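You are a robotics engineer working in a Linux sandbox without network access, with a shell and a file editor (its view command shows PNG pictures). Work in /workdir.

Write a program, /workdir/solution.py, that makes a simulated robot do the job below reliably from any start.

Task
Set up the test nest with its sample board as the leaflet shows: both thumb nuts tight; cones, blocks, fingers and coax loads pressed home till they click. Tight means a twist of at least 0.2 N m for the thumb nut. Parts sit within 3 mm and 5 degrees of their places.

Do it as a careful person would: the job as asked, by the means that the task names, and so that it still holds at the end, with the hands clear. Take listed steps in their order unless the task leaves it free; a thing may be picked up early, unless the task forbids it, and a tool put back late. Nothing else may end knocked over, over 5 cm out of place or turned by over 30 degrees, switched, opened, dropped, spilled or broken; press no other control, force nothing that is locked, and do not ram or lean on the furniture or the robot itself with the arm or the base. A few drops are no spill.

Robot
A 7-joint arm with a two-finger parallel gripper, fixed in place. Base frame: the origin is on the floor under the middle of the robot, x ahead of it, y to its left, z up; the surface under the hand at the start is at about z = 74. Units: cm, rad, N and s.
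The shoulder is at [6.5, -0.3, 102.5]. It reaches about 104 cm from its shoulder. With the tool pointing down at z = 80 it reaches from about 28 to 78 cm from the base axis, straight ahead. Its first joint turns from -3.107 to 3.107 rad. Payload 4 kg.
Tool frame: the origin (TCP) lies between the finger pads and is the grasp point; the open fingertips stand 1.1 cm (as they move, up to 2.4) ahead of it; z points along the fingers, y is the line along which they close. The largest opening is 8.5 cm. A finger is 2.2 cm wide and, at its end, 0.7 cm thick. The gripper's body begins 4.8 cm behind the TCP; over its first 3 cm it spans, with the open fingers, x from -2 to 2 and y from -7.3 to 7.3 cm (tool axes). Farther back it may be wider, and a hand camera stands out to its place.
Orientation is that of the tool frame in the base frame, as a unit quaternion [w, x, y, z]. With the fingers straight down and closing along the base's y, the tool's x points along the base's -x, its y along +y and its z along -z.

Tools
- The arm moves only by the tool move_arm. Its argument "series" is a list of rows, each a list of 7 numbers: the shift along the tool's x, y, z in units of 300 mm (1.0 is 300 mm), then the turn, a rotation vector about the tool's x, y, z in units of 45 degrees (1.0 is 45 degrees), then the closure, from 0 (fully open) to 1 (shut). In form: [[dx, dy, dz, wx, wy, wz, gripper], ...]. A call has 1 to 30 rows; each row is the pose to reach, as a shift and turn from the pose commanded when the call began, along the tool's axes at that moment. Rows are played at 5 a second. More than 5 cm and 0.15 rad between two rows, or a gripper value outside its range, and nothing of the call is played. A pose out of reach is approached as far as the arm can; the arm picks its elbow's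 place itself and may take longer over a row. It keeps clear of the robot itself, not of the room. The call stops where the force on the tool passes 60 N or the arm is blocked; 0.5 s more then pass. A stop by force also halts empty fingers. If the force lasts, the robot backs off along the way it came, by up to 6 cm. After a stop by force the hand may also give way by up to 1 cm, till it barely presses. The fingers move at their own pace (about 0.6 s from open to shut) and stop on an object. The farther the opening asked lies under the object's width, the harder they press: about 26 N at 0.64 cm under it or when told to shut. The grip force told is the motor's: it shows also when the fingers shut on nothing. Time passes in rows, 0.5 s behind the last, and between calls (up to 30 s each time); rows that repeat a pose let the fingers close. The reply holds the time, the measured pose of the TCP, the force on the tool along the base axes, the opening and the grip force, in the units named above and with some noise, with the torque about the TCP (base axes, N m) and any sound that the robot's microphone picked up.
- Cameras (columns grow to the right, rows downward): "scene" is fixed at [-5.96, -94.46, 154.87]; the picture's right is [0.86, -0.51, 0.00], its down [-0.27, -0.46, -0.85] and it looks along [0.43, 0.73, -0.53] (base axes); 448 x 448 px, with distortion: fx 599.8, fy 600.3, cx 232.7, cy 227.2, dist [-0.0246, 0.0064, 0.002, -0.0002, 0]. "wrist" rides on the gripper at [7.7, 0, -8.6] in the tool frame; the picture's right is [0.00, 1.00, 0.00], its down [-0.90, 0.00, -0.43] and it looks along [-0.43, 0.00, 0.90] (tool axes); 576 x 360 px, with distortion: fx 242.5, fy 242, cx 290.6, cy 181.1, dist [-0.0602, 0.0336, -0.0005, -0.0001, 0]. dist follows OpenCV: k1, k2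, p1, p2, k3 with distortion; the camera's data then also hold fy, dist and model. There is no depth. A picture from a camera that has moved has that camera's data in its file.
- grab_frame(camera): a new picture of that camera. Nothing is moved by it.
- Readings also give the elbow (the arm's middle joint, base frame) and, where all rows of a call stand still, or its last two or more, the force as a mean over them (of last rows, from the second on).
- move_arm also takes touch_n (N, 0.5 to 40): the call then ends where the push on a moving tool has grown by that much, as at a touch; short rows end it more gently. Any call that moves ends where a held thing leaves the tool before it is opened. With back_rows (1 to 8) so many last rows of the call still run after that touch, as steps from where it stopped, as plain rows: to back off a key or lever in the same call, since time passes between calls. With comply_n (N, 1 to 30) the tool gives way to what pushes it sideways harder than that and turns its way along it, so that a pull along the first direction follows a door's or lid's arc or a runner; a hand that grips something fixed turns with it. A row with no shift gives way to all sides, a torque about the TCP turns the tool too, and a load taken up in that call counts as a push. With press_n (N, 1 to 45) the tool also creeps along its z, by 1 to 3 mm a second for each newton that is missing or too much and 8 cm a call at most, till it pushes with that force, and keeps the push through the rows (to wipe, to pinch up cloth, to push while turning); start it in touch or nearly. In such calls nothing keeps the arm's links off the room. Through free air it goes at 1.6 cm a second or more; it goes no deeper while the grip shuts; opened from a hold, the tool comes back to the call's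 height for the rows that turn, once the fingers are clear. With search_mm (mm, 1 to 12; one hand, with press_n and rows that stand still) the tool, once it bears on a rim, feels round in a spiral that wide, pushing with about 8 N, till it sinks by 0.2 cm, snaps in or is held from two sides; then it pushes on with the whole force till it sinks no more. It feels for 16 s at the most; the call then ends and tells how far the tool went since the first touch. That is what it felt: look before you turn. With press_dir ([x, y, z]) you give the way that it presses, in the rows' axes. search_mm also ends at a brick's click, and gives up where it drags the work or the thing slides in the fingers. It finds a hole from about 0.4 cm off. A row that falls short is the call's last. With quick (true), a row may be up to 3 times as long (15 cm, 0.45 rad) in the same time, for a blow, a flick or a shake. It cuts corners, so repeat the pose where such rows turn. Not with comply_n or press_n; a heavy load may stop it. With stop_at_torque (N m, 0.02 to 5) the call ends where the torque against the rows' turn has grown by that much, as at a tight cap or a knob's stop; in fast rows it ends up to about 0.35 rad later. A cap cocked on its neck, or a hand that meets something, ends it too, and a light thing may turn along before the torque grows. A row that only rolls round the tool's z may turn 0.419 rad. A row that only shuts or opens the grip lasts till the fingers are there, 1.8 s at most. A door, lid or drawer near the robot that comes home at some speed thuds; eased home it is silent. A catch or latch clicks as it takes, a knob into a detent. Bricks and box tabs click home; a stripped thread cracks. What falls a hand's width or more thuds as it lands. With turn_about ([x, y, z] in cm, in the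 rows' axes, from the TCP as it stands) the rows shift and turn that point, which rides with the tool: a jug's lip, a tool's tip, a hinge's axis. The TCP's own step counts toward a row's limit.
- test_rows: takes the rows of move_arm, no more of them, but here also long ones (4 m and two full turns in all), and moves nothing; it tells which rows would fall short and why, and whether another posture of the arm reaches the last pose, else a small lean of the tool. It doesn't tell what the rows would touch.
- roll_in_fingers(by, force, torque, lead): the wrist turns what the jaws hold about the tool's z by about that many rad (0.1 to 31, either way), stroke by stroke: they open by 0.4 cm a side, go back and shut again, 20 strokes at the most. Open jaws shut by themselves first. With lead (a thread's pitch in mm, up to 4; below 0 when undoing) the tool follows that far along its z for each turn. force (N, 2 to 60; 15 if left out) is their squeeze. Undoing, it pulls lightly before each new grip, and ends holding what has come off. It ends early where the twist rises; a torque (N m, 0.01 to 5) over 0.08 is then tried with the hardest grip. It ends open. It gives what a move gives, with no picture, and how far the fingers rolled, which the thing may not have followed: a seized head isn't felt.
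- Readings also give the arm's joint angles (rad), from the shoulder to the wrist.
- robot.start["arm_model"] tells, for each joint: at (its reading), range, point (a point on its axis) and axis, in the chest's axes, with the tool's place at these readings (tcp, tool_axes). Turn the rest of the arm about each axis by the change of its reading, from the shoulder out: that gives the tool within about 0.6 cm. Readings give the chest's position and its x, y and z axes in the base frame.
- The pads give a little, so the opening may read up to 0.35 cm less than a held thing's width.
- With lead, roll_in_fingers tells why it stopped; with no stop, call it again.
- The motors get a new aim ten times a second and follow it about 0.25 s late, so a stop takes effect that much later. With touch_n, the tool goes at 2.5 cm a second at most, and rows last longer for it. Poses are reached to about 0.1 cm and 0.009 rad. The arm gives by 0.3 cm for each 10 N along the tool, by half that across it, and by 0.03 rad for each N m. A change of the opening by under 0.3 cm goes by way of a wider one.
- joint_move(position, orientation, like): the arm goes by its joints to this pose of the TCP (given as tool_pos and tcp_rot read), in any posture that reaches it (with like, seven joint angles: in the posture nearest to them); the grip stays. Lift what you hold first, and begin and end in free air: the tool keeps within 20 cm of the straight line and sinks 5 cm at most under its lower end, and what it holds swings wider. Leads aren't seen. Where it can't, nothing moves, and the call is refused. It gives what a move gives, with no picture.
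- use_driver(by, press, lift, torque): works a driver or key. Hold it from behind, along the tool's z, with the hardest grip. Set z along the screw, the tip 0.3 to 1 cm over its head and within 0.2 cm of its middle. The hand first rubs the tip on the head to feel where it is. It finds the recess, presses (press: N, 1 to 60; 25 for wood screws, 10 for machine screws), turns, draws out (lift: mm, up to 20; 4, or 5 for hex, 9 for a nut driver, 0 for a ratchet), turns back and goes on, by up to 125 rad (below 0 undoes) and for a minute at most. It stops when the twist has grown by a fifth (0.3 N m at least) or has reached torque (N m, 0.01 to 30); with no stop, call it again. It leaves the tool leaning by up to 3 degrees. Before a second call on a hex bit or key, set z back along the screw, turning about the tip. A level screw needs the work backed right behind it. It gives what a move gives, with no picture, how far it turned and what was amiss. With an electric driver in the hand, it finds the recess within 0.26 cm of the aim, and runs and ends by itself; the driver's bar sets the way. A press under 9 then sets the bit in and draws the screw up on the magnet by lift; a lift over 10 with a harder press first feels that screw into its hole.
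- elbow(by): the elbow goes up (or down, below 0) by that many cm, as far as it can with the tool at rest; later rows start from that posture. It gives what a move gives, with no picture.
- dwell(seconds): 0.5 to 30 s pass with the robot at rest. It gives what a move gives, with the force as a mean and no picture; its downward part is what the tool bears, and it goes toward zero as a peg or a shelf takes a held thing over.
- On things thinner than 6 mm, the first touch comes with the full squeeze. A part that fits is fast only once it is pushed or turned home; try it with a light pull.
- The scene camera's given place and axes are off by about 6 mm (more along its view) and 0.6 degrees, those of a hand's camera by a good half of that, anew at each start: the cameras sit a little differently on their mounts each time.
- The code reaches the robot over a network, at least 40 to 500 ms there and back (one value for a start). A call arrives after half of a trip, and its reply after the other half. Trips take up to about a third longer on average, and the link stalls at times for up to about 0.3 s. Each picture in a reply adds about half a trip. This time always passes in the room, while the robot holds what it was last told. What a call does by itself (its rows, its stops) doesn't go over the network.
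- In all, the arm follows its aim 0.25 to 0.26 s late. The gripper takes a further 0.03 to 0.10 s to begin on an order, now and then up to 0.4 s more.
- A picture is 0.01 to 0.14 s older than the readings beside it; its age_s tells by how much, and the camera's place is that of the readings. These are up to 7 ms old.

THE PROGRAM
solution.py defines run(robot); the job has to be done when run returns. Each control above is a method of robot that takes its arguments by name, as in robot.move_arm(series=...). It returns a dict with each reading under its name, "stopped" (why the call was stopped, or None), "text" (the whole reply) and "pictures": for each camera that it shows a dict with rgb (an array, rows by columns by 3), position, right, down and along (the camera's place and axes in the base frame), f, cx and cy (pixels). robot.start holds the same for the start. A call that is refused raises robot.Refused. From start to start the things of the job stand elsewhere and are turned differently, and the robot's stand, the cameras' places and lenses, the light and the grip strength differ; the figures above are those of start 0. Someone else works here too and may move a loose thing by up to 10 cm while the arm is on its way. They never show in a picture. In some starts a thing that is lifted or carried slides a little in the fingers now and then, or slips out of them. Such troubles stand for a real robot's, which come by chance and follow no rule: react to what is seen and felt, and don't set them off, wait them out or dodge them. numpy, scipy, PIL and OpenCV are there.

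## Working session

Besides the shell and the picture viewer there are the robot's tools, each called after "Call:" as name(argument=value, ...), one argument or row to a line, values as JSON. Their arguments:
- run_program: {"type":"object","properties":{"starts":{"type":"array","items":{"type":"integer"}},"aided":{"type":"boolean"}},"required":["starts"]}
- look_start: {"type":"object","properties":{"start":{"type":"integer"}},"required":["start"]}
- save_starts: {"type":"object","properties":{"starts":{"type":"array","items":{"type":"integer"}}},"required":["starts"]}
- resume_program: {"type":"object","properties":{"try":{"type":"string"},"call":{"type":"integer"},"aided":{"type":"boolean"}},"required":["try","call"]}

Start 0 reads:
time: 0.0
tool_pos: [28.78, 35.73, 109.35]
tcp_rot: [0.0, 0.0, 1.0, 0.0]
wrist_force: [0.1, 0.5, 0.2]
moment: [-0.01, -0.02, -0.02]
grip_width: 8.55
gripper_force: 0.1
joint angles: [1.065, 0.265, 0.087, 1.395, -0.023, 1.484, 2.162]
elbow: [11.94, 9.46, 143.0]
chest position: [0.0, 0.03, 102.49]
chest axes: [[1.0, -0.0002, 0.0], [0.0002, 1.0, 0.0], [0.0, 0.0, 1.0]]
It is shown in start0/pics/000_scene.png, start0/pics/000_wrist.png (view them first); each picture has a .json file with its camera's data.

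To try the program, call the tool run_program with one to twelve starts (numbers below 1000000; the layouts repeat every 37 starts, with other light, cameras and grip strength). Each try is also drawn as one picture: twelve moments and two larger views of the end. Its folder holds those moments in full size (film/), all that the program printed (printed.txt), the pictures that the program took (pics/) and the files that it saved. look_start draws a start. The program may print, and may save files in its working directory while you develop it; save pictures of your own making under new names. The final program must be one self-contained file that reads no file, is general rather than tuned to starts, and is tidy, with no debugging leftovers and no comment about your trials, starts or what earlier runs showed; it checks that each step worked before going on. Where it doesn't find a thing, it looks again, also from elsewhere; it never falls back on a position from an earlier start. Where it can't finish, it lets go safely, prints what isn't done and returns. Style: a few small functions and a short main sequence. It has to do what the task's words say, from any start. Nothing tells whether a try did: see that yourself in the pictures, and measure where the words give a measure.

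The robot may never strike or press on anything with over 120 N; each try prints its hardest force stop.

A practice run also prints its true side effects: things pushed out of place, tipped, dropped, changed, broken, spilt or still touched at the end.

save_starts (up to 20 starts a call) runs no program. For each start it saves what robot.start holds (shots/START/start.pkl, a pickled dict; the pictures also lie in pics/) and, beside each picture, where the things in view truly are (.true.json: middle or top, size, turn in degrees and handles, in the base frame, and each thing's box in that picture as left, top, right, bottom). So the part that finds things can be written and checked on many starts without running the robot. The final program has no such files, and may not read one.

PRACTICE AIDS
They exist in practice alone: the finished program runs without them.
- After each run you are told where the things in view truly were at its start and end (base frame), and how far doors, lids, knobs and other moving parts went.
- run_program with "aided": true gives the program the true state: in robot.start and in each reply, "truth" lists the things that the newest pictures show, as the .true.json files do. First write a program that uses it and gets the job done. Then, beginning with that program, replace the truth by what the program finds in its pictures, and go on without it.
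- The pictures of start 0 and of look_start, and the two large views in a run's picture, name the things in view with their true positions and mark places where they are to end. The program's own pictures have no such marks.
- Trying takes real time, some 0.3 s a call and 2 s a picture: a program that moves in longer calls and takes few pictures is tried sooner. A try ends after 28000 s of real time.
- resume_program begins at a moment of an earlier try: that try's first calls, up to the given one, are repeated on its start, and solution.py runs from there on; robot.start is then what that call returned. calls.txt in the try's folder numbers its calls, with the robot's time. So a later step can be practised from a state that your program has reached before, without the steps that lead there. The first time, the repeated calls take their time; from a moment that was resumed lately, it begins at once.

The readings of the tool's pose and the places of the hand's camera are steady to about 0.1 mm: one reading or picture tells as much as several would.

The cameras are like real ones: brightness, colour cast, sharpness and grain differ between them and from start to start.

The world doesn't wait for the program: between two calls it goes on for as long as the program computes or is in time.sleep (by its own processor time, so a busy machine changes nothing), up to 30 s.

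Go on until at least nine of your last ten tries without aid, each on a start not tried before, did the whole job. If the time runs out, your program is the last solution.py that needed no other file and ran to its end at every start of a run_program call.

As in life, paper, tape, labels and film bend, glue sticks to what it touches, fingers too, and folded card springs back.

```bash
cd /workdir; ls -laR . | head -50; cat start0/pics/*.json
```

```text
.:
total 16
drwxr-xr-x  4 agent agent 4096 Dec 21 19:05 .
drwxr-xr-x 22 root  root  4096 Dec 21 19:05 ..
drwxr-xr-x  2 agent agent 4096 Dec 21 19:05 pics
drwxr-xr-x  3 agent agent 4096 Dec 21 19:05 start0

./pics:
total 8
drwxr-xr-x 2 agent agent 4096 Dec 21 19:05 .
drwxr-xr-x 4 agent agent 4096 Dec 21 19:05 ..

./start0:
total 12
drwxr-xr-x 3 agent agent 4096 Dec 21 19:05 .
drwxr-xr-x 4 agent agent 4096 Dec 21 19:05 ..
drwxr-xr-x 2 agent agent 4096 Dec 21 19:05 pics

./start0/pics:
total 556
drwxr-xr-x 2 agent agent   4096 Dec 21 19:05 .
drwxr-xr-x 3 agent agent   4096 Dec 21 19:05 ..
-rw-r--r-- 1 agent agent    272 Jan  1  1970 000_scene.json
-rw-r--r-- 1 agent agent 287288 Jan  1  1970 000_scene.png
-rw-r--r-- 1 agent agent    271 Jan  1  1970 000_wrist.json
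-rw-r--r-- 1 agent agent 261976 Jan  1  1970 000_wrist.png
{"position": [-5.96, -94.46, 154.87], "right": [0.86, -0.5103, 0.0], "down": [-0.2702, -0.4554, -0.8483], "along": [0.4329, 0.7295, -0.5296], "f": 599.8, "cx": 232.7, "cy": 227.2, "fy": 600.3, "dist": [-0.0246, 0.0064, 0.002, -0.0002, 0], "model": "radial", "age_s": 0.09}{"position": [21.2, 35.85, 118.0], "right": [0.0001, 1.0, 0.0002], "down": [0.9025, -0.0002, 0.4308], "along": [0.4308, 0.0001, -0.9025], "f": 242.5, "cx": 290.6, "cy": 181.1, "fy": 242.0, "dist": [-0.0602, 0.0336, -0.0005, -0.0001, 0], "model": "radial", "age_s": 0.032}
```

View /workdir/start0/pics/000_scene.png

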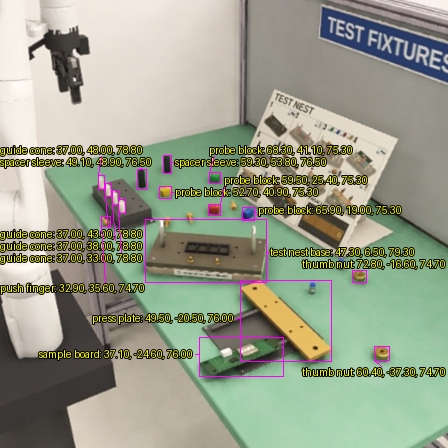

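View /workdir/start0/pics/000_wrist.png

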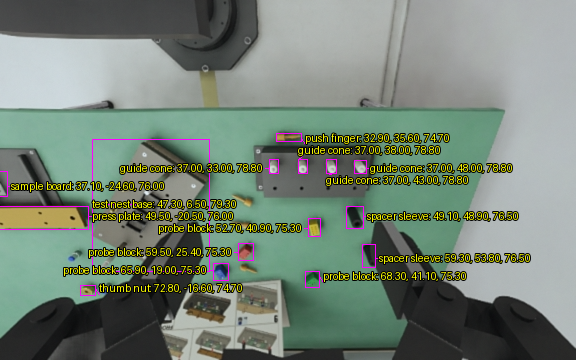

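Call:
save_starts(
  starts=[0,1,2,3,4,5,6,7,8,9,10,11,12,13,14,15,16,17,18,19],
)

```text
shots/0: start.pkl, pics/000_scene.true.json, pics/000_wrist.true.json
shots/1: start.pkl, pics/000_scene.true.json, pics/000_wrist.true.json
shots/2: start.pkl, pics/000_scene.true.json, pics/000_wrist.true.json
shots/3: start.pkl, pics/000_scene.true.json, pics/000_wrist.true.json
shots/4: start.pkl, pics/000_scene.true.json, pics/000_wrist.true.json
shots/5: start.pkl, pics/000_scene.true.json, pics/000_wrist.true.json
shots/6: start.pkl, pics/000_scene.true.json, pics/000_wrist.true.json
shots/7: start.pkl, pics/000_scene.true.json, pics/000_wrist.true.json
shots/8: start.pkl, pics/000_scene.true.json, pics/000_wrist.true.json
shots/9: start.pkl, pics/000_scene.true.json, pics/000_wrist.true.json
shots/10: start.pkl, pics/000_scene.true.json, pics/000_wrist.true.json
shots/11: start.pkl, pics/000_scene.true.json, pics/000_wrist.true.json
shots/12: start.pkl, pics/000_scene.true.json, pics/000_wrist.true.json
shots/13: start.pkl, pics/000_scene.true.json, pics/000_wrist.true.json
shots/14: start.pkl, pics/000_scene.true.json, pics/000_wrist.true.json
shots/15: start.pkl, pics/000_scene.true.json, pics/000_wrist.true.json
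shots/16: start.pkl, pics/000_scene.true.json, pics/000_wrist.true.json
shots/17: start.pkl, pics/000_scene.true.json, pics/000_wrist.true.json
shots/18: start.pkl, pics/000_scene.true.json, pics/000_wrist.true.json
shots/19: start.pkl, pics/000_scene.true.json, pics/000_wrist.true.json
```

```bash
cd /workdir; nproc; free -g; python3 -c "import cv2,scipy,numpy,sys;print(cv2.__version__,scipy.__version__,numpy.__version__,sys.version)"; pip list 2>/dev/null
```

```text
2
               total        used        free      shared  buff/cache   available
Mem:               3           0           3           0           0           3
Swap:              0           0           0
4.12.0 1.16.1 2.3.5 3.13.15 (main, Aug  5 2026, 12:25:43) [GCC 15.3.0]
```

```bash
cd /workdir; ls shots/0 shots/0/pics; cat shots/0/pics/000_scene.true.json; echo; cat shots/0/pics/000_wrist.true.json; python3 -c "
import pickle
d=pickle.load(open('shots/0/start.pkl','rb'))
for k,v in d.items():
    if k!='pictures': print(k,':',v)
for k,v in d['pictures'].items(): print(k,{a:b for a,b in v.items() if a!='rgb'})
"
```

```text
shots/0:
pics
start.pkl

shots/0/pics:
000_scene.json
000_scene.png
000_scene.true.json
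000_wrist.json
000_wrist.png
000_wrist.true.json
{"time_s": 0.0, "things": [{"name": "test nest base", "centre": [47.3, 6.5, 79.3], "size": [26.0, 13.0, 10.7], "yaw": -39.0, "tilt": 0, "foot_top_z": [74.0, 84.7], "box": [145, 219, 266, 282]}, {"name": "sample board", "centre": [37.1, -24.6, 76.0], "size": [15.0, 5.8, 1.2], "yaw": 176.0, "tilt": 20, "foot_top_z": [74.3, 77.7], "box": [199, 337, 283, 376]}, {"name": "spacer sleeve", "centre": [59.3, 53.8, 76.5], "size": [2.2, 2.2, 5.0], "yaw": -93.0, "tilt": 0, "foot_top_z": [74.0, 79.0], "box": [163, 155, 171, 173]}, {"name": "spacer sleeve", "centre": [49.1, 48.9, 76.5], "size": [2.2, 2.2, 5.0], "yaw": 164.0, "tilt": 0, "foot_top_z": [74.0, 79.0], "box": [137, 169, 146, 189]}, {"name": "press plate", "centre": [49.5, -20.5, 76.0], "size": [24.4, 5.0, 0.8], "yaw": -90.0, "tilt": 0, "foot_top_z": [75.6, 76.4], "box": [240, 280, 331, 361]}, {"name": "guide cone", "centre": [37.0, 48.0, 78.8], "size": [1.4, 1.4, 4.8], "yaw": -90.0, "tilt": 0, "foot_top_z": [76.4, 81.2], "box": [98, 175, 104, 189]}, {"name": "guide cone", "centre": [37.0, 43.0, 78.8], "size": [1.4, 1.4, 4.8], "yaw": -90.0, "tilt": 0, "foot_top_z": [76.4, 81.2], "box": [105, 183, 111, 196]}, {"name": "guide cone", "centre": [37.0, 38.0, 78.8], "size": [1.4, 1.4, 4.8], "yaw": -90.0, "tilt": 0, "foot_top_z": [76.4, 81.2], "box": [112, 190, 118, 205]}, {"name": "guide cone", "centre": [37.0, 33.0, 78.8], "size": [1.4, 1.4, 4.8], "yaw": -90.0, "tilt": 0, "foot_top_z": [76.4, 81.2], "box": [118, 199, 125, 213]}, {"name": "probe block", "centre": [52.7, 40.9, 75.3], "size": [1.8, 2.8, 2.6], "yaw": 103.0, "tilt": 0, "foot_top_z": [74.0, 76.6], "box": [159, 186, 171, 198]}, {"name": "probe block", "centre": [59.5, 25.4, 75.3], "size": [1.8, 2.8, 2.6], "yaw": -132.0, "tilt":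 0, "foot_top_z": [74.0, 76.6], "box": [208, 204, 220, 215]}, {"name": "probe block", "centre": [65.9, 19.0, 75.3], "size": [1.8, 2.8, 2.6], "yaw": 112.0, "tilt": 0, "foot_top_z": [74.0, 76.6], "box": [242, 207, 254, 220]}, {"name": "probe block", "centre": [68.3, 41.1, 75.3], "size": [1.8, 2.8, 2.6], "yaw": 45.0, "tilt": 0, "foot_top_z": [74.0, 76.6], "box": [209, 172, 220, 183]}, {"name": "thumb nut", "centre": [72.8, -16.6, 74.7], "size": [2.8, 2.8, 1.5], "yaw": -163.0, "tilt": 0, "foot_top_z": [74.0, 75.5], "box": [352, 270, 366, 282]}, {"name": "thumb nut", "centre": [60.4, -37.3, 74.7], "size": [2.8, 2.8, 1.5], "yaw": 145.0, "tilt": 0, "foot_top_z": [74.0, 75.5], "box": [374, 346, 389, 360]}, {"name": "push finger", "centre": [32.9, 35.6, 74.7], "size": [1.4, 1.4, 4.3], "yaw": -177.0, "tilt": 90, "foot_top_z": [73.8, 75.5], "box": [101, 216, 110, 226]}]}
{"time_s": 0.0, "things": [{"name": "test nest base", "centre": [47.3, 6.5, 79.3], "size": [26.0, 13.0, 10.7], "yaw": -39.0, "tilt": 0, "foot_top_z": [74.0, 84.7], "box": [92, 139, 209, 271]}, {"name": "sample board", "centre": [37.1, -24.6, 76.0], "size": [15.0, 5.8, 1.2], "yaw": 176.0, "tilt": 20, "foot_top_z": [74.3, 77.7], "box": [-6, 171, 7, 196]}, {"name": "spacer sleeve", "centre": [59.3, 53.8, 76.5], "size": [2.2, 2.2, 5.0], "yaw": -93.0, "tilt": 0, "foot_top_z": [74.0, 79.0], "box": [362, 244, 375, 267]}, {"name": "spacer sleeve", "centre": [49.1, 48.9, 76.5], "size": [2.2, 2.2, 5.0], "yaw": 164.0, "tilt": 0, "foot_top_z": [74.0, 79.0], "box": [346, 206, 363, 228]}, {"name": "press plate", "centre": [49.5, -20.5, 76.0], "size": [24.4, 5.0, 0.8], "yaw": -90.0, "tilt": 0, "foot_top_z": [75.6, 76.4], "box": [-6, 206, 88, 229]}, {"name": "guide cone", "centre": [37.0, 48.0, 78.8], "size": [1.4, 1.4, 4.8], "yaw":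 -90.0, "tilt": 0, "foot_top_z": [76.4, 81.2], "box": [354, 160, 366, 173]}, {"name": "guide cone", "centre": [37.0, 43.0, 78.8], "size": [1.4, 1.4, 4.8], "yaw": -90.0, "tilt": 0, "foot_top_z": [76.4, 81.2], "box": [326, 159, 336, 173]}, {"name": "guide cone", "centre": [37.0, 38.0, 78.8], "size": [1.4, 1.4, 4.8], "yaw": -90.0, "tilt": 0, "foot_top_z": [76.4, 81.2], "box": [298, 159, 307, 173]}, {"name": "guide cone", "centre": [37.0, 33.0, 78.8], "size": [1.4, 1.4, 4.8], "yaw": -90.0, "tilt": 0, "foot_top_z": [76.4, 81.2], "box": [269, 159, 278, 173]}, {"name": "probe block", "centre": [52.7, 40.9, 75.3], "size": [1.8, 2.8, 2.6], "yaw": 103.0, "tilt": 0, "foot_top_z": [74.0, 76.6], "box": [308, 218, 320, 236]}, {"name": "probe block", "centre": [59.5, 25.4, 75.3], "size": [1.8, 2.8, 2.6], "yaw": -132.0, "tilt": 0, "foot_top_z": [74.0, 76.6], "box": [238, 243, 253, 260]}, {"name": "probe block", "centre": [65.9, 19.0, 75.3], "size": [1.8, 2.8, 2.6], "yaw": 112.0, "tilt": 0, "foot_top_z": [74.0, 76.6], "box": [213, 263, 228, 280]}, {"name": "probe block", "centre": [68.3, 41.1, 75.3], "size": [1.8, 2.8, 2.6], "yaw": 45.0, "tilt": 0, "foot_top_z": [74.0, 76.6], "box": [305, 271, 319, 287]}, {"name": "thumb nut", "centre": [72.8, -16.6, 74.7], "size": [2.8, 2.8, 1.5], "yaw": -163.0, "tilt": 0, "foot_top_z": [74.0, 75.5], "box": [80, 285, 95, 295]}, {"name": "thumb nut", "centre": [60.4, -37.3, 74.7], "size": [2.8, 2.8, 1.5], "yaw": 145.0, "tilt": 0, "foot_top_z": [74.0, 75.5]}, {"name": "push finger", "centre": [32.9, 35.6, 74.7], "size": [1.4, 1.4, 4.3], "yaw": -177.0, "tilt": 90, "foot_top_z": [73.8, 75.5], "box": [276, 133, 301, 141]}]}stopped : None
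text : time: 0.0
tool_pos: [28.78, 35.73, 109.35]
tcp_rot: [0.0, 0.0, 1.0, 0.0]
wrist_force: [0.1, 0.5, 0.2]
moment: [-0.01, -0.02, -0.02]
grip_width: 8.55
gripper_force: 0.1
joint angles: [1.065, 0.265, 0.087, 1.395, -0.023, 1.484, 2.162]
elbow: [11.94, 9.46, 143.0]
chest position: [0.0, 0.03, 102.49]
chest axes: [[1.0, -0.0002, 0.0], [0.0002, 1.0, 0.0], [0.0, 0.0, 1.0]]
time : 0.0
tool_pos : [28.78, 35.73, 109.35]
tcp_rot : [0.0, 0.0, 1.0, 0.0]
wrist_force : [0.1, 0.5, 0.2]
moment : [-0.01, -0.02, -0.02]
grip_width : 8.55
gripper_force : 0.1
joint angles : [1.065, 0.265, 0.087, 1.395, -0.023, 1.484, 2.162]
elbow : [11.94, 9.46, 143.0]
chest position : [0.0, 0.03, 102.49]
chest axes : [[1.0, -0.0002, 0.0], [0.0002, 1.0, 0.0], [0.0, 0.0, 1.0]]
arm_model : {'at': [1.06413, 0.26442, 0.08674, 1.39522, -0.02269, 1.48283, 2.16281], 'range': [[-3.05433, 3.05433], [-2.19911, 2.19911], [-3.05433, 3.05433], [0.03491, 2.53073], [-3.05433, 3.05433], [-2.04204, 2.04204], [-3.05433, 3.05433]], 'point': [[6.0, 0.0, -12.84], [6.47, -0.26, 0.0], [9.7, 4.24, 20.31], [11.83, 9.4, 40.6], [22.89, 26.98, 38.76], [28.77, 35.75, 37.83], [28.76, 35.76, 21.08]], 'axis': [[0.0, 0.0, 1.0], [-0.8744, 0.4852, 0.0], [-0.1268, -0.2286, -0.9652], [-0.8306, 0.5564, -0.0226], [-0.5561, -0.8265, 0.0878], [-0.8297, 0.5582, 0.0], [-0.0001, -0.0001, 1.0]], 'slides': [False, False, False, False, False, False, False], 'tcp': [28.76, 35.76, 6.88], 'tool_axes': [[-1.0, 0.0002, -0.0001], [0.0002, 1.0, 0.0001], [0.0001, 0.0001, -1.0]]}
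scene {'position': array([ -5.96, -94.46, 154.87]), 'right': array([ 0.86  , -0.5103,  0.    ]), 'down': array([-0.2702, -0.4554, -0.8483]), 'along': array([ 0.4329,  0.7295, -0.5296]), 'f': 599.8, 'cx': 232.7, 'cy': 227.2, 'fy': 600.3, 'dist': array([-0.0246,  0.0064,  0.002 , -0.0002,  0.    ]), 'model': 'radial', 'age_s': 0.09}
wrist {'position': array([ 21.2 ,  35.85, 118.  ]), 'right': array([1.e-04, 1.e+00, 2.e-04]), 'down': array([ 9.025e-01, -2.000e-04,  4.308e-01]), 'along': array([ 4.308e-01,  1.000e-04, -9.025e-01]), 'f': 242.5, 'cx': 290.6, 'cy': 181.1, 'fy': 242.0, 'dist': array([-0.0602,  0.0336, -0.0005, -0.0001,  0.    ]), 'model': 'radial', 'age_s': 0.032}
```

Call:
look_start(
  start=1,
)

```text
time: 0.0
tool_pos: [37.6, 29.35, 106.68]
tcp_rot: [0.0, 0.0, 1.0, 0.0]
wrist_force: [0.4, 0.7, -0.3]
moment: [-0.02, 0.0, 0.02]
grip_width: 8.51
gripper_force: 0.0
joint angles: [0.642, 0.298, -0.141, 1.44, 0.042, 1.407, 2.356]
elbow: [16.06, 6.95, 142.76]
chest position: [0.01, -0.01, 102.47]
chest axes: [[1.0, 0.0, 0.0], [0.0, 1.0, 0.0], [0.0, 0.0, 1.0]]
pictures: runs/002_start1/pics/000_scene.png, runs/002_start1/pics/000_wrist.png
```

View /workdir/runs/002_start1/pics/000_scene.png

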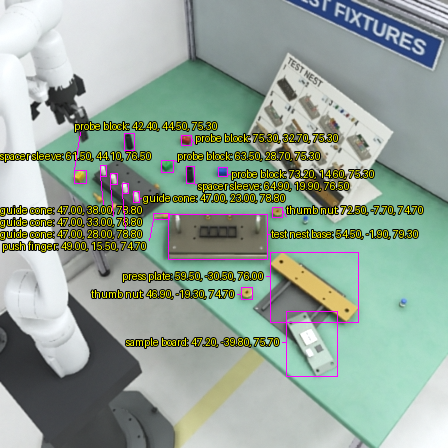

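```bash
cd /workdir; mkdir -p v; python3 -c "
import cv2,numpy as np
ims=[cv2.imread(f'shots/{i}/pics/000_scene.png') for i in range(12)]
cv2.imwrite('v/a.png',np.vstack([np.hstack(ims[i:i+4]) for i in (0,4,8)]))
im=cv2.imread('shots/0/pics/000_scene.png')
cv2.imwrite('v/b.png',cv2.resize(im,None,fx=3,fy=3,interpolation=cv2.INTER_CUBIC))
"
```

```text
(no output)
```

View /workdir/v/a.png

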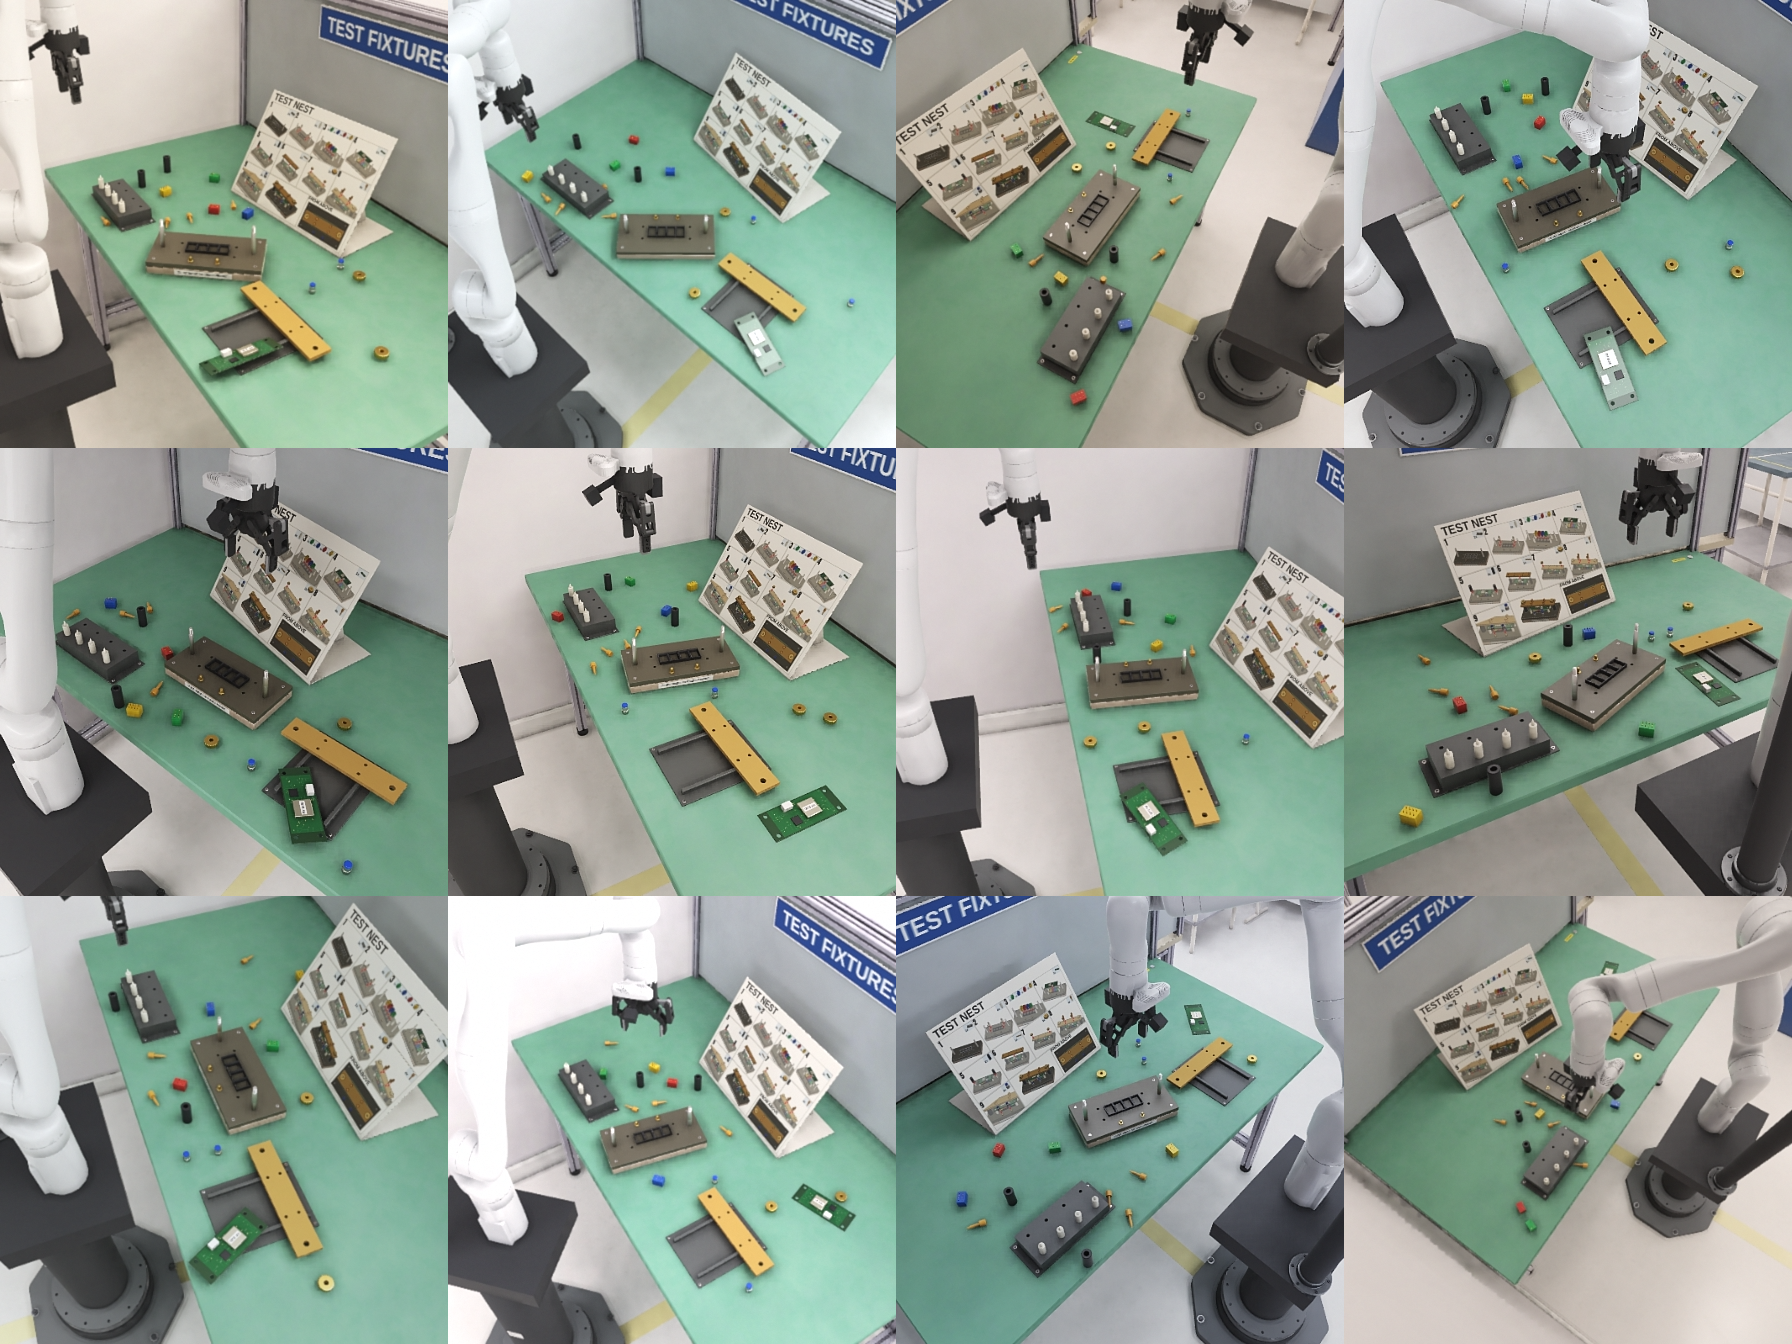

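View /workdir/v/b.png

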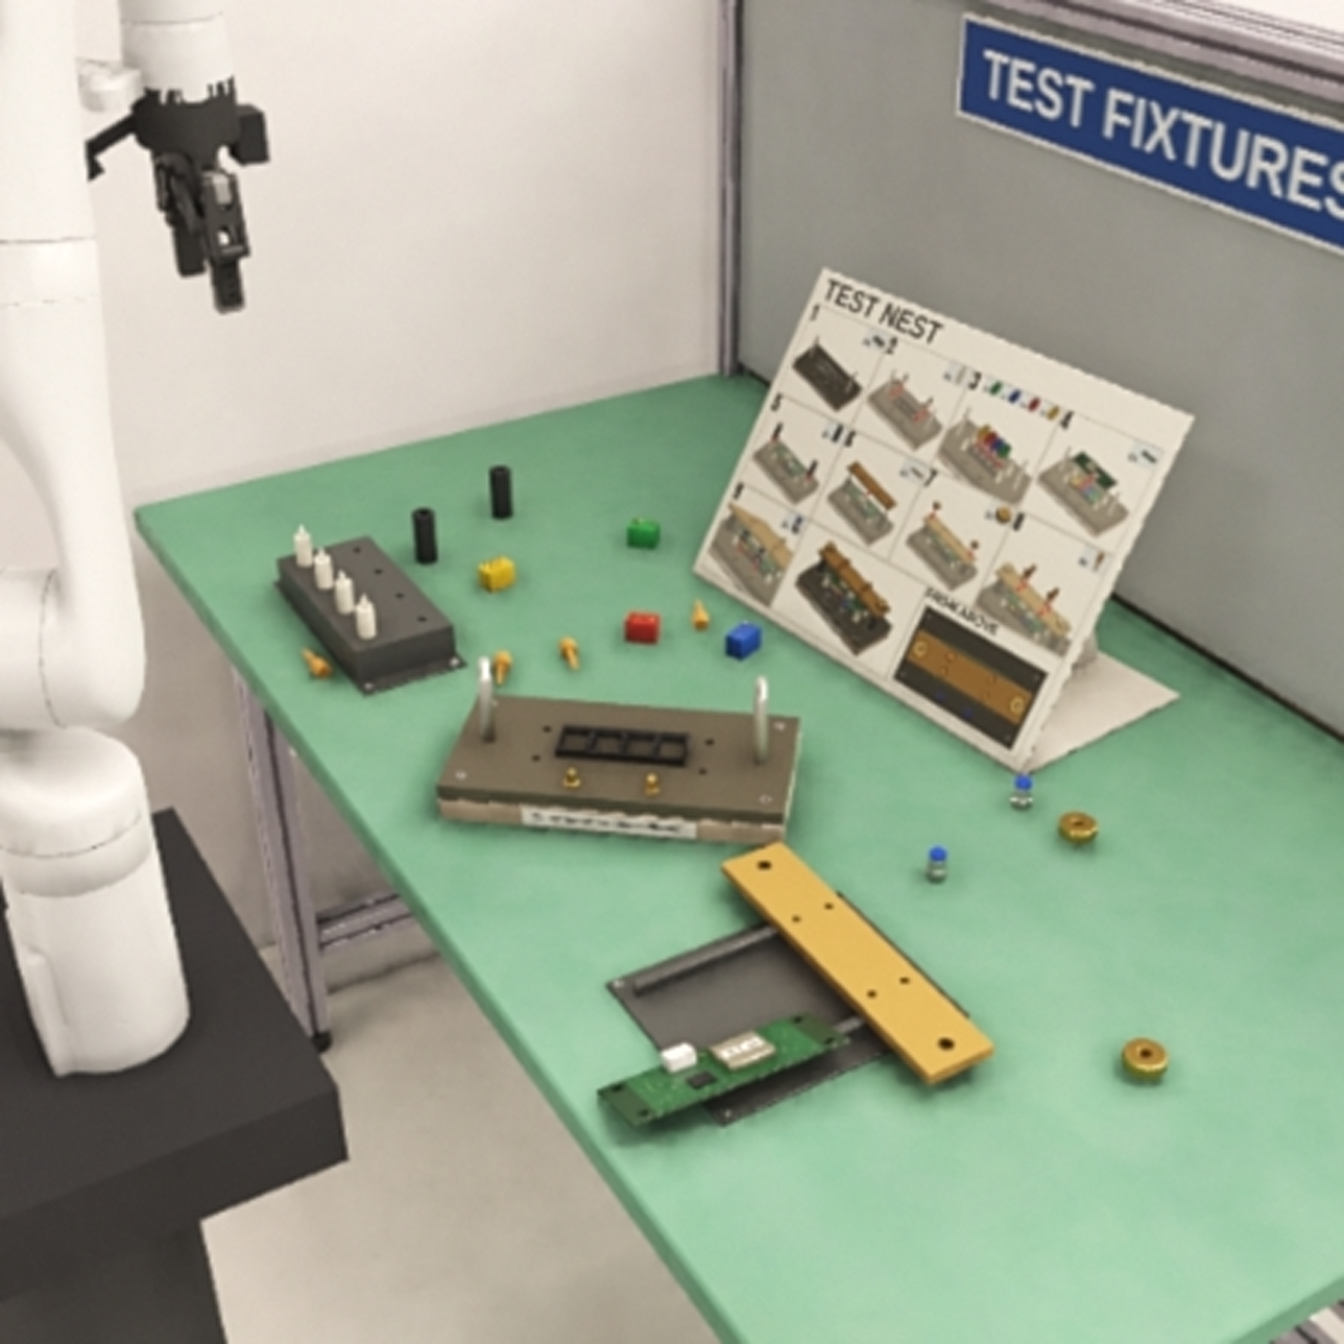

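Call:
save_starts(
  starts=[20,21,22,23,24,25,26,27,28,29,30,31,32,33,34,35,36],
)

```text
shots/20: start.pkl, pics/000_scene.true.json, pics/000_wrist.true.json
shots/21: start.pkl, pics/000_scene.true.json, pics/000_wrist.true.json
shots/22: start.pkl, pics/000_scene.true.json, pics/000_wrist.true.json
shots/23: start.pkl, pics/000_scene.true.json, pics/000_wrist.true.json
shots/24: start.pkl, pics/000_scene.true.json, pics/000_wrist.true.json
shots/25: start.pkl, pics/000_scene.true.json, pics/000_wrist.true.json
shots/26: start.pkl, pics/000_scene.true.json, pics/000_wrist.true.json
shots/27: start.pkl, pics/000_scene.true.json, pics/000_wrist.true.json
shots/28: start.pkl, pics/000_scene.true.json, pics/000_wrist.true.json
shots/29: start.pkl, pics/000_scene.true.json, pics/000_wrist.true.json
shots/30: start.pkl, pics/000_scene.true.json, pics/000_wrist.true.json
shots/31: start.pkl, pics/000_scene.true.json, pics/000_wrist.true.json
shots/32: start.pkl, pics/000_scene.true.json, pics/000_wrist.true.json
shots/33: start.pkl, pics/000_scene.true.json, pics/000_wrist.true.json
shots/34: start.pkl, pics/000_scene.true.json, pics/000_wrist.true.json
shots/35: start.pkl, pics/000_scene.true.json, pics/000_wrist.true.json
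shots/36: start.pkl, pics/000_scene.true.json, pics/000_wrist.true.json
```

```bash
cd /workdir; python3 -c "
import json,pickle,numpy as np
for i in range(37):
    d=pickle.load(open(f'shots/{i}/start.pkl','rb'))
    th={}
    for c in ('scene','wrist'):
        for t in json.load(open(f'shots/{i}/pics/000_{c}.true.json'))['things']:
            th[(t['name'],tuple(t['centre']))]=t
    s=f'{i} tcp{d[\"tool_pos\"]} q{d[\"tcp_rot\"]} '
    for (n,c),t in th.items():
        if n in('test nest base','sample board','press plate'): s+=f'| {n[:4]} {c} y{t[\"yaw\"]} t{t[\"tilt\"]} '
    print(s)
    if i==0: allt=[]
    allt+=[(i,t) for t in th.values()]
import collections
by=collections.defaultdict(list)
for i,t in allt: by[t['name']].append(t)
for n,l in by.items():
    c=np.array([t['centre'] for t in l]); print(n,len(l),l[0]['size'],c.min(0),c.max(0),collections.Counter(t['tilt'] for t in l), 'r',np.hypot(c[:,0],c[:,1]).min(),np.hypot(c[:,0],c[:,1]).max())
"
python3 -c "
import pickle,numpy as np
p=pickle.load(open('/workdir/shots/0/start.pkl','rb'))['pictures']['scene']
for u,v in [(341,257),(232,190)]:
    d=p['right']*(u-p['cx'])/p['f']+p['down']*(v-p['cy'])/p['f']+p['along']
    print(p['position']+d*(74-p['position'][2])/d[2])
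"
```

```text
0 tcp[28.78, 35.73, 109.35] q[0.0, 0.0, 1.0, 0.0] | test (47.3, 6.5, 79.3) y-39.0 t0 | samp (37.1, -24.6, 76.0) y176.0 t20 | pres (49.5, -20.5, 76.0) y-90.0 t0 
1 tcp[37.6, 29.35, 106.68] q[0.0, 0.0, 1.0, 0.0] | test (54.5, -1.9, 79.3) y133.0 t0 | samp (47.2, -39.8, 75.7) y-110.0 t8 | pres (59.5, -30.5, 76.0) y-90.0 t0 
2 tcp[43.06, -16.07, 108.36] q[0.0, 0.001, 1.0, 0.0] | test (56.9, 8.8, 79.3) y87.0 t0 | samp (70.5, -25.4, 74.6) y178.0 t0 | pres (54.5, -25.5, 76.0) y-90.0 t0 
3 tcp[52.67, -13.36, 100.72] q[0.0, 0.0, 1.0, 0.0] | test (50.1, 1.8, 79.3) y-4.0 t0 | samp (40.1, -35.9, 75.6) y-102.0 t7 | pres (49.5, -25.5, 76.0) y-90.0 t0 
4 tcp[49.61, -8.05, 105.45] q[0.0, 0.0, 1.0, 0.0] | test (46.5, -5.0, 79.3) y-90.0 t0 | samp (31.8, -35.4, 76.2) y46.0 t0 | pres (44.5, -35.5, 76.0) y-90.0 t0 
5 tcp[49.59, 2.65, 106.06] q[0.0, 0.0, 1.0, 0.0] | test (56.8, -2.3, 79.3) y-12.0 t0 | samp (58.4, -48.2, 74.6) y179.0 t0 | pres (54.4, -30.3, 76.0) y-88.0 t0 
6 tcp[34.33, 30.57, 105.43] q[0.0, 0.0, 1.0, 0.001] | test (56.9, 15.5, 79.3) y175.0 t0 | samp (49.8, -23.7, 75.8) y-69.0 t9 | pres (59.5, -15.5, 76.0) y-90.0 t0 
7 tcp[49.06, -2.2, 102.31] q[0.0, 0.0, 1.0, 0.0] | test (41.9, 11.8, 79.3) y113.0 t0 | samp (33.1, -7.8, 74.6) y177.0 t0 | pres (44.5, -20.5, 76.0) y-90.0 t0 
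8 tcp[30.03, 34.83, 102.37] q[0.0, 0.0, 1.0, 0.001] | test (46.5, 10.0, 79.3) y-90.0 t0 | samp (31.5, -25.9, 76.2) y-154.0 t0 | pres (44.5, -20.5, 76.0) y-90.0 t0 
9 tcp[49.19, -23.09, 104.95] q[0.001, 0.0, 1.0, -0.001] | test (39.0, -27.0, 79.3) y124.0 t0 | samp (29.6, -73.3, 74.6) y-116.0 t0 | pres (17.0, -53.0, 76.0) y-135.0 t0 
10 tcp[51.06, 13.05, 100.56] q[0.0, 0.0, 1.0, 0.0] | test (52.8, 13.0, 79.3) y-110.0 t0 | samp (63.7, -31.9, 74.6) y140.0 t0 | pres (49.5, -15.5, 76.0) y-90.0 t0 
11 tcp[37.4, 28.63, 100.02] q[0.0, 0.0, 1.0, 0.0] | test (52.7, 17.3, 79.3) y-178.0 t0 | samp (68.6, -35.2, 74.6) y106.0 t0 | pres (49.5, -20.5, 76.0) y-90.0 t0 
12 tcp[45.18, -8.44, 109.02] q[0.0, 0.0, 1.0, 0.0] | test (46.5, 10.0, 79.3) y-90.0 t0 | samp (62.8, -26.0, 74.6) y144.0 t0 | pres (44.5, -20.5, 76.0) y-90.0 t0 
13 tcp[49.28, 18.86, 100.1] q[0.0, 0.0, 1.0, 0.0] | test (48.1, 9.4, 79.3) y-30.0 t0 | samp (39.7, -19.8, 75.8) y85.0 t20 | pres (54.4, -20.5, 76.0) y-89.0 t0 
14 tcp[43.22, 17.7, 99.63] q[0.0, 0.0, 1.0, 0.0] | test (56.4, -8.0, 79.3) y172.0 t0 | samp (43.8, -32.7, 76.2) y-103.0 t0 | pres (54.5, -30.5, 76.0) y-90.0 t0 
15 tcp[39.42, 23.68, 109.97] q[0.0, 0.0, 1.0, 0.0] | test (53.1, 8.4, 79.3) y78.0 t0 | samp (32.6, -31.6, 74.6) y111.0 t0 | pres (49.5, -20.5, 76.0) y-90.0 t0 
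16 tcp[34.28, 30.65, 99.47] q[0.0, 0.0, 1.0, 0.0] | test (38.3, 17.5, 79.3) y5.0 t0 | samp (34.3, 0.4, 74.6) y-133.0 t0 | pres (44.5, -20.5, 76.0) y-90.0 t0 
17 tcp[41.18, 23.05, 109.78] q[0.0, 0.0, 1.0, 0.0] | test (53.0, 11.1, 79.3) y-104.0 t0 | samp (40.2, -32.6, 75.5) y103.0 t6 | pres (49.5, -20.5, 76.0) y-90.0 t0 
18 tcp[53.86, -0.12, 99.56] q[0.0, 0.0, 1.0, 0.0] | test (54.1, -1.3, 79.3) y169.0 t0 | samp (41.4, -20.5, 76.2) y88.0 t0 | pres (49.5, -25.5, 76.0) y-90.0 t0 
19 tcp[39.22, 24.01, 100.47] q[0.0, 0.0, 1.0, 0.0] | test (49.5, 1.4, 79.3) y29.0 t0 | samp (42.9, -20.0, 76.2) y108.0 t0 | pres (54.5, -25.5, 76.0) y-90.0 t0 
20 tcp[42.63, 18.21, 101.3] q[0.0, 0.0, 1.0, 0.0] | test (56.2, 6.8, 79.3) y-88.0 t0 | samp (64.9, -38.6, 74.6) y-24.0 t0 | pres (49.5, -20.5, 76.0) y-90.0 t0 
21 tcp[45.78, 12.91, 103.71] q[0.0, 0.0, 1.0, 0.0] | test (55.0, 7.9, 79.3) y-116.0 t0 | samp (66.2, -30.8, 74.6) y5.0 t0 | pres (54.5, -20.5, 76.0) y-90.0 t0 
22 tcp[50.46, -20.15, 101.57] q[0.0, 0.0, 1.0, 0.0] | test (41.6, -4.2, 79.3) y174.0 t0 | samp (27.9, -27.6, 74.8) y-89.0 t5 | pres (44.5, -30.5, 76.0) y-90.0 t0 
23 tcp[44.54, 11.42, 104.1] q[0.0, 0.0, 1.0, 0.0] | test (46.5, 5.0, 79.3) y-90.0 t0 | samp (30.2, -23.6, 75.7) y-136.0 t9 | pres (44.4, -25.4, 76.0) y-88.0 t0 
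24 tcp[53.79, 7.8, 101.07] q[0.0, 0.0, 1.0, 0.0] | test (58.8, 9.0, 79.3) y-86.0 t0 | samp (40.4, -20.8, 76.1) y-33.0 t24 | pres (54.5, -25.5, 76.0) y-90.0 t0 
25 tcp[44.09, -0.94, 105.99] q[0.001, 0.001, 1.0, 0.0] | test (61.5, 0.0, 79.3) y-90.0 t0 | samp (47.8, -27.2, 76.0) y-93.0 t8 | pres (59.5, -30.5, 76.0) y-90.0 t0 
26 tcp[41.19, 20.41, 109.65] q[0.0, 0.0, 1.0, 0.0] | test (62.9, 1.5, 79.3) y-163.0 t0 | samp (43.8, -21.1, 74.8) y-66.0 t2 | pres (59.5, -35.5, 76.0) y-90.0 t0 
27 tcp[22.05, 40.36, 104.33] q[0.0, 0.0, 1.0, 0.0] | test (56.1, 7.1, 79.3) y-90.0 t0 | samp (43.1, -24.7, 76.1) y-131.0 t8 | pres (54.5, -20.5, 76.0) y-90.0 t0 
28 tcp[37.42, -26.72, 100.29] q[0.0, 0.0, 1.0, 0.0] | test (52.9, 8.3, 79.3) y-89.0 t0 | samp (46.6, -33.3, 75.4) y-97.0 t6 | pres (54.5, -20.5, 76.0) y-90.0 t0 
29 tcp[48.13, -2.66, 107.21] q[0.001, 0.001, 1.0, 0.0] | test (53.7, 5.8, 79.3) y-4.0 t0 | samp (49.7, -28.9, 76.0) y90.0 t8 | pres (59.5, -25.5, 76.0) y-90.0 t0 
30 tcp[46.9, -27.46, 105.4] q[0.0, 0.0, 1.0, 0.0] | test (34.1, -28.3, 79.3) y-130.0 t0 | samp (11.9, -70.4, 74.6) y-109.0 t0 | pres (9.9, -53.0, 76.0) y-135.0 t0 
31 tcp[51.37, -8.21, 106.12] q[0.0, 0.0, 1.0, 0.0] | test (52.2, 2.0, 79.3) y177.0 t0 | samp (36.9, -19.9, 76.2) y-129.0 t12 | pres (49.5, -25.5, 76.0) y-90.0 t0 
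32 tcp[53.0, -12.0, 99.54] q[0.0, 0.0, 1.0, 0.0] | test (48.8, 21.5, 79.3) y-38.0 t0 | samp (36.8, -3.4, 75.9) y-131.0 t10 | pres (49.5, -10.5, 76.0) y-90.0 t0 
33 tcp[42.33, -9.88, 108.04] q[0.0, 0.0, 1.0, 0.0] | test (59.2, -5.5, 79.3) y-90.0 t0 | samp (41.9, -39.5, 76.1) y-72.0 t8 | pres (54.5, -35.5, 76.0) y-90.0 t0 
34 tcp[47.28, 20.47, 100.2] q[0.0, 0.0, 1.0, 0.0] | test (61.9, 6.3, 79.3) y85.0 t0 | samp (50.8, -31.8, 76.1) y81.0 t11 | pres (59.5, -25.5, 76.0) y-90.0 t0 
35 tcp[50.7, -19.6, 102.56] q[0.0, 0.0, 1.0, 0.0] | test (45.8, -2.5, 79.3) y-153.0 t0 | samp (36.2, -25.5, 76.2) y-93.0 t0 | pres (49.5, -30.5, 76.0) y-90.0 t0 
36 tcp[51.32, -5.65, 106.71] q[0.0, 0.0, 1.0, 0.0] | test (47.0, 3.0, 79.3) y169.0 t0 | samp (35.6, -21.7, 76.0) y-135.0 t11 | pres (49.5, -25.5, 76.0) y-90.0 t0 
test nest base 37 [26.0, 13.0, 10.7] [ 34.1 -28.3  79.3] [62.9 21.5 79.3] Counter({0: 37}) r 41.811481676687805 62.91788299045034
sample board 37 [15.0, 5.8, 1.2] [ 11.9 -73.3  74.6] [70.5  0.4 76.2] Counter({0: 18, 8: 5, 20: 2, 9: 2, 6: 2, 11: 2, 7: 1, 5: 1, 24: 1, 2: 1, 12: 1, 10: 1}) r 34.00661700316572 79.05093294832136
spacer sleeve 74 [2.2, 2.2, 5.0] [ 26.4 -41.2  76.5] [88.2 57.9 76.5] Counter({0: 74}) r 28.12205540141047 92.03765533736721
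press plate 37 [24.4, 5.0, 0.8] [  9.9 -53.   76. ] [ 59.5 -10.5  76. ] Counter({0: 37}) r 48.99489769353539 69.28564064797266
guide cone 148 [1.4, 1.4, 4.8] [32.  -6.4 78.8] [56.6 58.  78.8] Counter({0: 148}) r 36.71511950137164 70.83784299369935
probe block 148 [1.8, 2.8, 2.6] [ 26.1 -36.5  75.3] [77.8 62.5 75.3] Counter({0: 148}) r 27.64868893817571 90.11747888173527
thumb nut 74 [2.8, 2.8, 1.5] [ 20.  -77.2  74.7] [85.2 20.5 74.7] Counter({0: 74}) r 33.028775333033465 91.51284062906146
push finger 37 [1.4, 1.4, 4.3] [ 32.9 -24.8  74.7] [77.1 59.  76.7] Counter({90: 35, 8: 1, 0: 1}) r 48.1 92.8801378121286
[75.33589741 -7.50959549 74.        ]
[70.10624308 34.1112729  74.        ]
```

```bash
cd /workdir; mkdir -p dev; cat > dev/base0.py <<'EOF'
import numpy as np, cv2, pickle, os, time
from scipy.spatial.transform import Rotation as Rot

def qmat(q): return Rot.from_quat([q[1],q[2],q[3],q[0]]).as_matrix()
def mquat(R):
    q=Rot.from_matrix(R).as_quat(); return [float(q[3]),float(q[0]),float(q[1]),float(q[2])]
def rz(a): return Rot.from_rotvec([0,0,a]).as_matrix()
DOWN=np.diag([-1.,1,-1])
class Arm:
    def __init__(s,robot):
        s.r=robot; s.take(robot.start); s.g=0.; s.log=[]
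    def take(s,rep):
        s.rep=rep; s.p=np.array(rep['tool_pos'],float); s.R=qmat(rep['tcp_rot']); return rep
    def go(s,p,R=None,g=None,step=4.0,rstep=0.14,hold=0,**kw):
        R=s.R if R is None else R
        if g is not None: s.g=g
        while True:
            d=s.R.T@(np.array(p,float)-s.p); w=Rot.from_matrix(s.R.T@R).as_rotvec()
            n=max(1,int(np.ceil(max(np.linalg.norm(d)/step,np.linalg.norm(w)/rstep))))
            rows=[list(d*k/n/30)+list(w*k/n/(np.pi/4))+[s.g] for k in range(1,min(n,30-hold)+1)]
            rows+=[rows[-1]]*hold
            rep=s.take(s.r.move_arm(series=[[float(x) for x in r] for r in rows],**kw))
            if n<=30-hold or rep['stopped']: return rep
    def shot(s,name,cam='wrist'):
        rep=s.r.grab_frame(camera=cam)
        pic=dict(rep['pictures'][cam]); pic['tool_pos']=s.p.copy(); pic['R']=s.R.copy(); pic['rep']={k:v for k,v in rep.items() if k!='pictures'}
        pickle.dump(pic,open(name+'.pkl','wb'))
        cv2.imwrite(name+'.png',pic['rgb'][:,:,::-1]); return pic
CAM_P=np.array([7.7,0,-8.6]); 
CAM_R=np.array([[0,1,0],[-0.9025,0,-0.4308],[-0.4308,0,0.9025]]).T
def cam_pose(pos,look,up):
    z=np.array(look,float)-pos; z/=np.linalg.norm(z)
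    x=np.cross(z,up); x/=np.linalg.norm(x); y=np.cross(z,x)
    R=np.column_stack([x,y,z])@CAM_R.T
    return np.array(pos)-R@CAM_P,R
EOF
cat dev/base0.py > solution.py; cat >> solution.py <<'EOF'
def run(robot):
    a=Arm(robot)
    print(os.getcwd(), os.listdir('.'), os.path.exists('/workdir/dev/base0.py'))
    t=time.time()
    r=a.go([45,12,110],DOWN); print(r['text']); print(r.keys(), list(r['pictures'])); print(time.time()-t)
    a.shot('s0')
    R=rz(np.pi)@DOWN
    r=a.go([45,12,110],rz(np.pi/2)@DOWN); print(r['text'])
    a.shot('s1')
    r=a.go([45,12,110],rz(np.pi)@DOWN); print(r['text'])
    a.shot('s2')
    p,R=cam_pose(np.array([55,12,110.]),[82,14,86],[0,0,1])
    print(p,R)
    r=a.go(p,R); print(r['text'])
    a.shot('s3')
    print(time.time()-t)
    for k in range(3):
        t=time.time(); r=robot.grab_frame(camera='wrist'); print(time.time()-t, r['text'], r.keys())
    print(dir(robot))
EOF
```

```text
(no output)
```

Call:
run_program(
  starts=[0],
  aided=true,
)

```text
start 0: the program ran to its end; ended at 8 s after 11 calls; force stops 0; side effects: none; picture: runs/004_start0/film.png
truly, at the start (base frame, cm): test nest base middle [47.3, 6.5, 79.3], turned -39.0 degrees; sample board middle [37.1, -24.6, 76.0], turned 176.0 degrees; spacer sleeve middle [59.3, 53.8, 76.5], turned -93.0 degrees; spacer sleeve middle [49.1, 48.9, 76.5], turned 164.0 degrees; press plate middle [49.5, -20.5, 76.0], turned -90.0 degrees; guide cone middle [37.0, 48.0, 78.8], turned -90.0 degrees; guide cone middle [37.0, 43.0, 78.8], turned -90.0 degrees; guide cone middle [37.0, 38.0, 78.8], turned -90.0 degrees; guide cone middle [37.0, 33.0, 78.8], turned -90.0 degrees; probe block middle [52.7, 40.9, 75.3], turned 103.0 degrees;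 probe block middle [59.5, 25.4, 75.3], turned -132.0 degrees; probe block middle [65.9, 19.0, 75.3], turned 112.0 degrees; probe block middle [68.3, 41.1, 75.3], turned 45.0 degrees; thumb nut middle [72.8, -16.6, 74.7], turned -163.0 degrees; thumb nut middle [60.4, -37.3, 74.7], turned 145.0 degrees; push finger middle [32.9, 35.6, 74.7], turned -177.0 degrees
truly, at the end (base frame, cm): test nest base middle [47.3, 6.5, 79.3], turned -39.0 degrees; sample board middle [37.1, -24.6, 76.0], turned 176.0 degrees; spacer sleeve middle [59.3, 53.8, 76.5], turned -93.0 degrees; spacer sleeve middle [49.1, 48.9, 76.5], turned 164.0 degrees; press plate middle [49.5, -20.5, 76.0], turned -90.0 degrees; guide cone middle [37.0, 43.0, 78.8], turned -90.0 degrees; guide cone middle [37.0, 38.0, 78.8], turned -90.0 degrees; guide cone middle [37.0, 33.0, 78.8], turned -90.0 degrees; probe block middle [52.7, 40.9, 75.3], turned 103.0 degrees; probe block middle [59.5, 25.4, 75.3], turned -132.0 degrees; probe block middle [65.9, 19.0, 75.3], turned 112.0 degrees; probe block middle [68.3, 41.1, 75.3], turned 45.0 degrees; thumb nut middle [72.8, -16.6, 74.7], turned -163.0 degrees; thumb nut middle [60.4, -37.3, 74.7], turned 145.0 degrees; push finger middle [32.9, 35.6, 74.7], turned -177.0 degrees; push finger middle [52.2, 25.0, 74.7], turned 164.0 degrees
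6, -0.1, -0.4]
moment: [0.03, 0.05, -0.01]
grip_width: 8.55
gripper_force: 0.2
joint angles: [-0.398, 0.991, -2.039, 1.403, 1.004, 2.054, 3.061]
elbow: [37.62, -14.85, 125.89]
out of reach, approached as far as the arm can: row 10 (row 10: joint 6, 7 at its end (1 is at the shoulder); short by 0.1 cm and 0.105 rad)
joints allow a turn about the tool's z of: [6.283, 0.0]
chest position: [0.01, 0.03, 102.49]
chest axes: [[1.0, 0.0, 0.0], [0.0, 1.0, 0.0], [0.0, 0.0, 1.0]]
time: 6.4
tool_pos: [44.89, 11.86, 109.97]
tcp_rot: [0.001, -0.571, 0.821, -0.001]
wrist_force: [-0.4, -0.8, -0.3]
moment: [-0.03, 0.01, -0.03]
grip_width: 8.55
gripper_force: 0.1
joint angles: [-0.396, 0.991, -2.037, 1.408, 1.005, 2.051, 3.063]
elbow: [37.81, -14.64, 125.98]
out of reach, approached as far as the arm can: row 1 (row 1: joint 6, 7 at its end (1 is at the shoulder); short by 0.2 cm and 0.14 rad)
joints allow a turn about the tool's z of: [6.283, 0.0]
chest position: [0.0, 0.03, 102.49]
chest axes: [[1.0, 0.0, 0.0], [0.0, 1.0, 0.0], [0.0, 0.0, 1.0]]
[ 61.12136658  12.45343456 100.22319519] [[ 0.27554424  0.07387169  0.95849503]
 [ 0.02041068 -0.99726775  0.07099963]
 [ 0.96112105  0.         -0.27629916]]
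time: 7.3
tool_pos: [44.89, 11.87, 109.97]
tcp_rot: [0.003, -0.571, 0.821, -0.005]
wrist_force: [-0.5, 0.8, 0.0]
moment: [0.04, 0.0, 0.0]
grip_width: 8.55
gripper_force: 0.0
joint angles: [-0.396, 0.99, -2.037, 1.414, 1.009, 2.049, 3.061]
elbow: [37.58, -15.19, 125.94]
out of reach, approached as far as the arm can: row 1 (row 1: joint 6, 7 at its end (1 is at the shoulder); short by 1.1 cm and 0.122 rad)
joints allow a turn about the tool's z of: [6.283, 0.0]
chest position: [0.0, 0.03, 102.49]
chest axes: [[1.0, 0.0, 0.0], [0.0, 1.0, 0.0], [0.0, 0.0, 1.0]]
10.847206830978394
1.256105899810791 taken dict_keys(['stopped', 'text', 'taken', 'truth', 'pictures'])
1.453660011291504 taken dict_keys(['stopped', 'text', 'taken', 'truth', 'pictures'])
1.291877031326294 taken dict_keys(['stopped', 'text', 'taken', 'truth', 'pictures'])
['Refused', '__class__', '__delattr__', '__dict__', '__dir__', '__doc__', '__eq__', '__firstlineno__', '__format__', '__ge__', '__getattr__', '__getattribute__', '__getstate__', '__gt__', '__hash__', '__init__', '__init_subclass__', '__le__', '__lt__', '__module__', '__ne__', '__new__', '__reduce__', '__reduce_ex__', '__repr__', '__setattr__', '__sizeof__', '__static_attributes__', '__str__', '__subclasshook__', '__weakref__', '_answer', '_n', 'start']
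```

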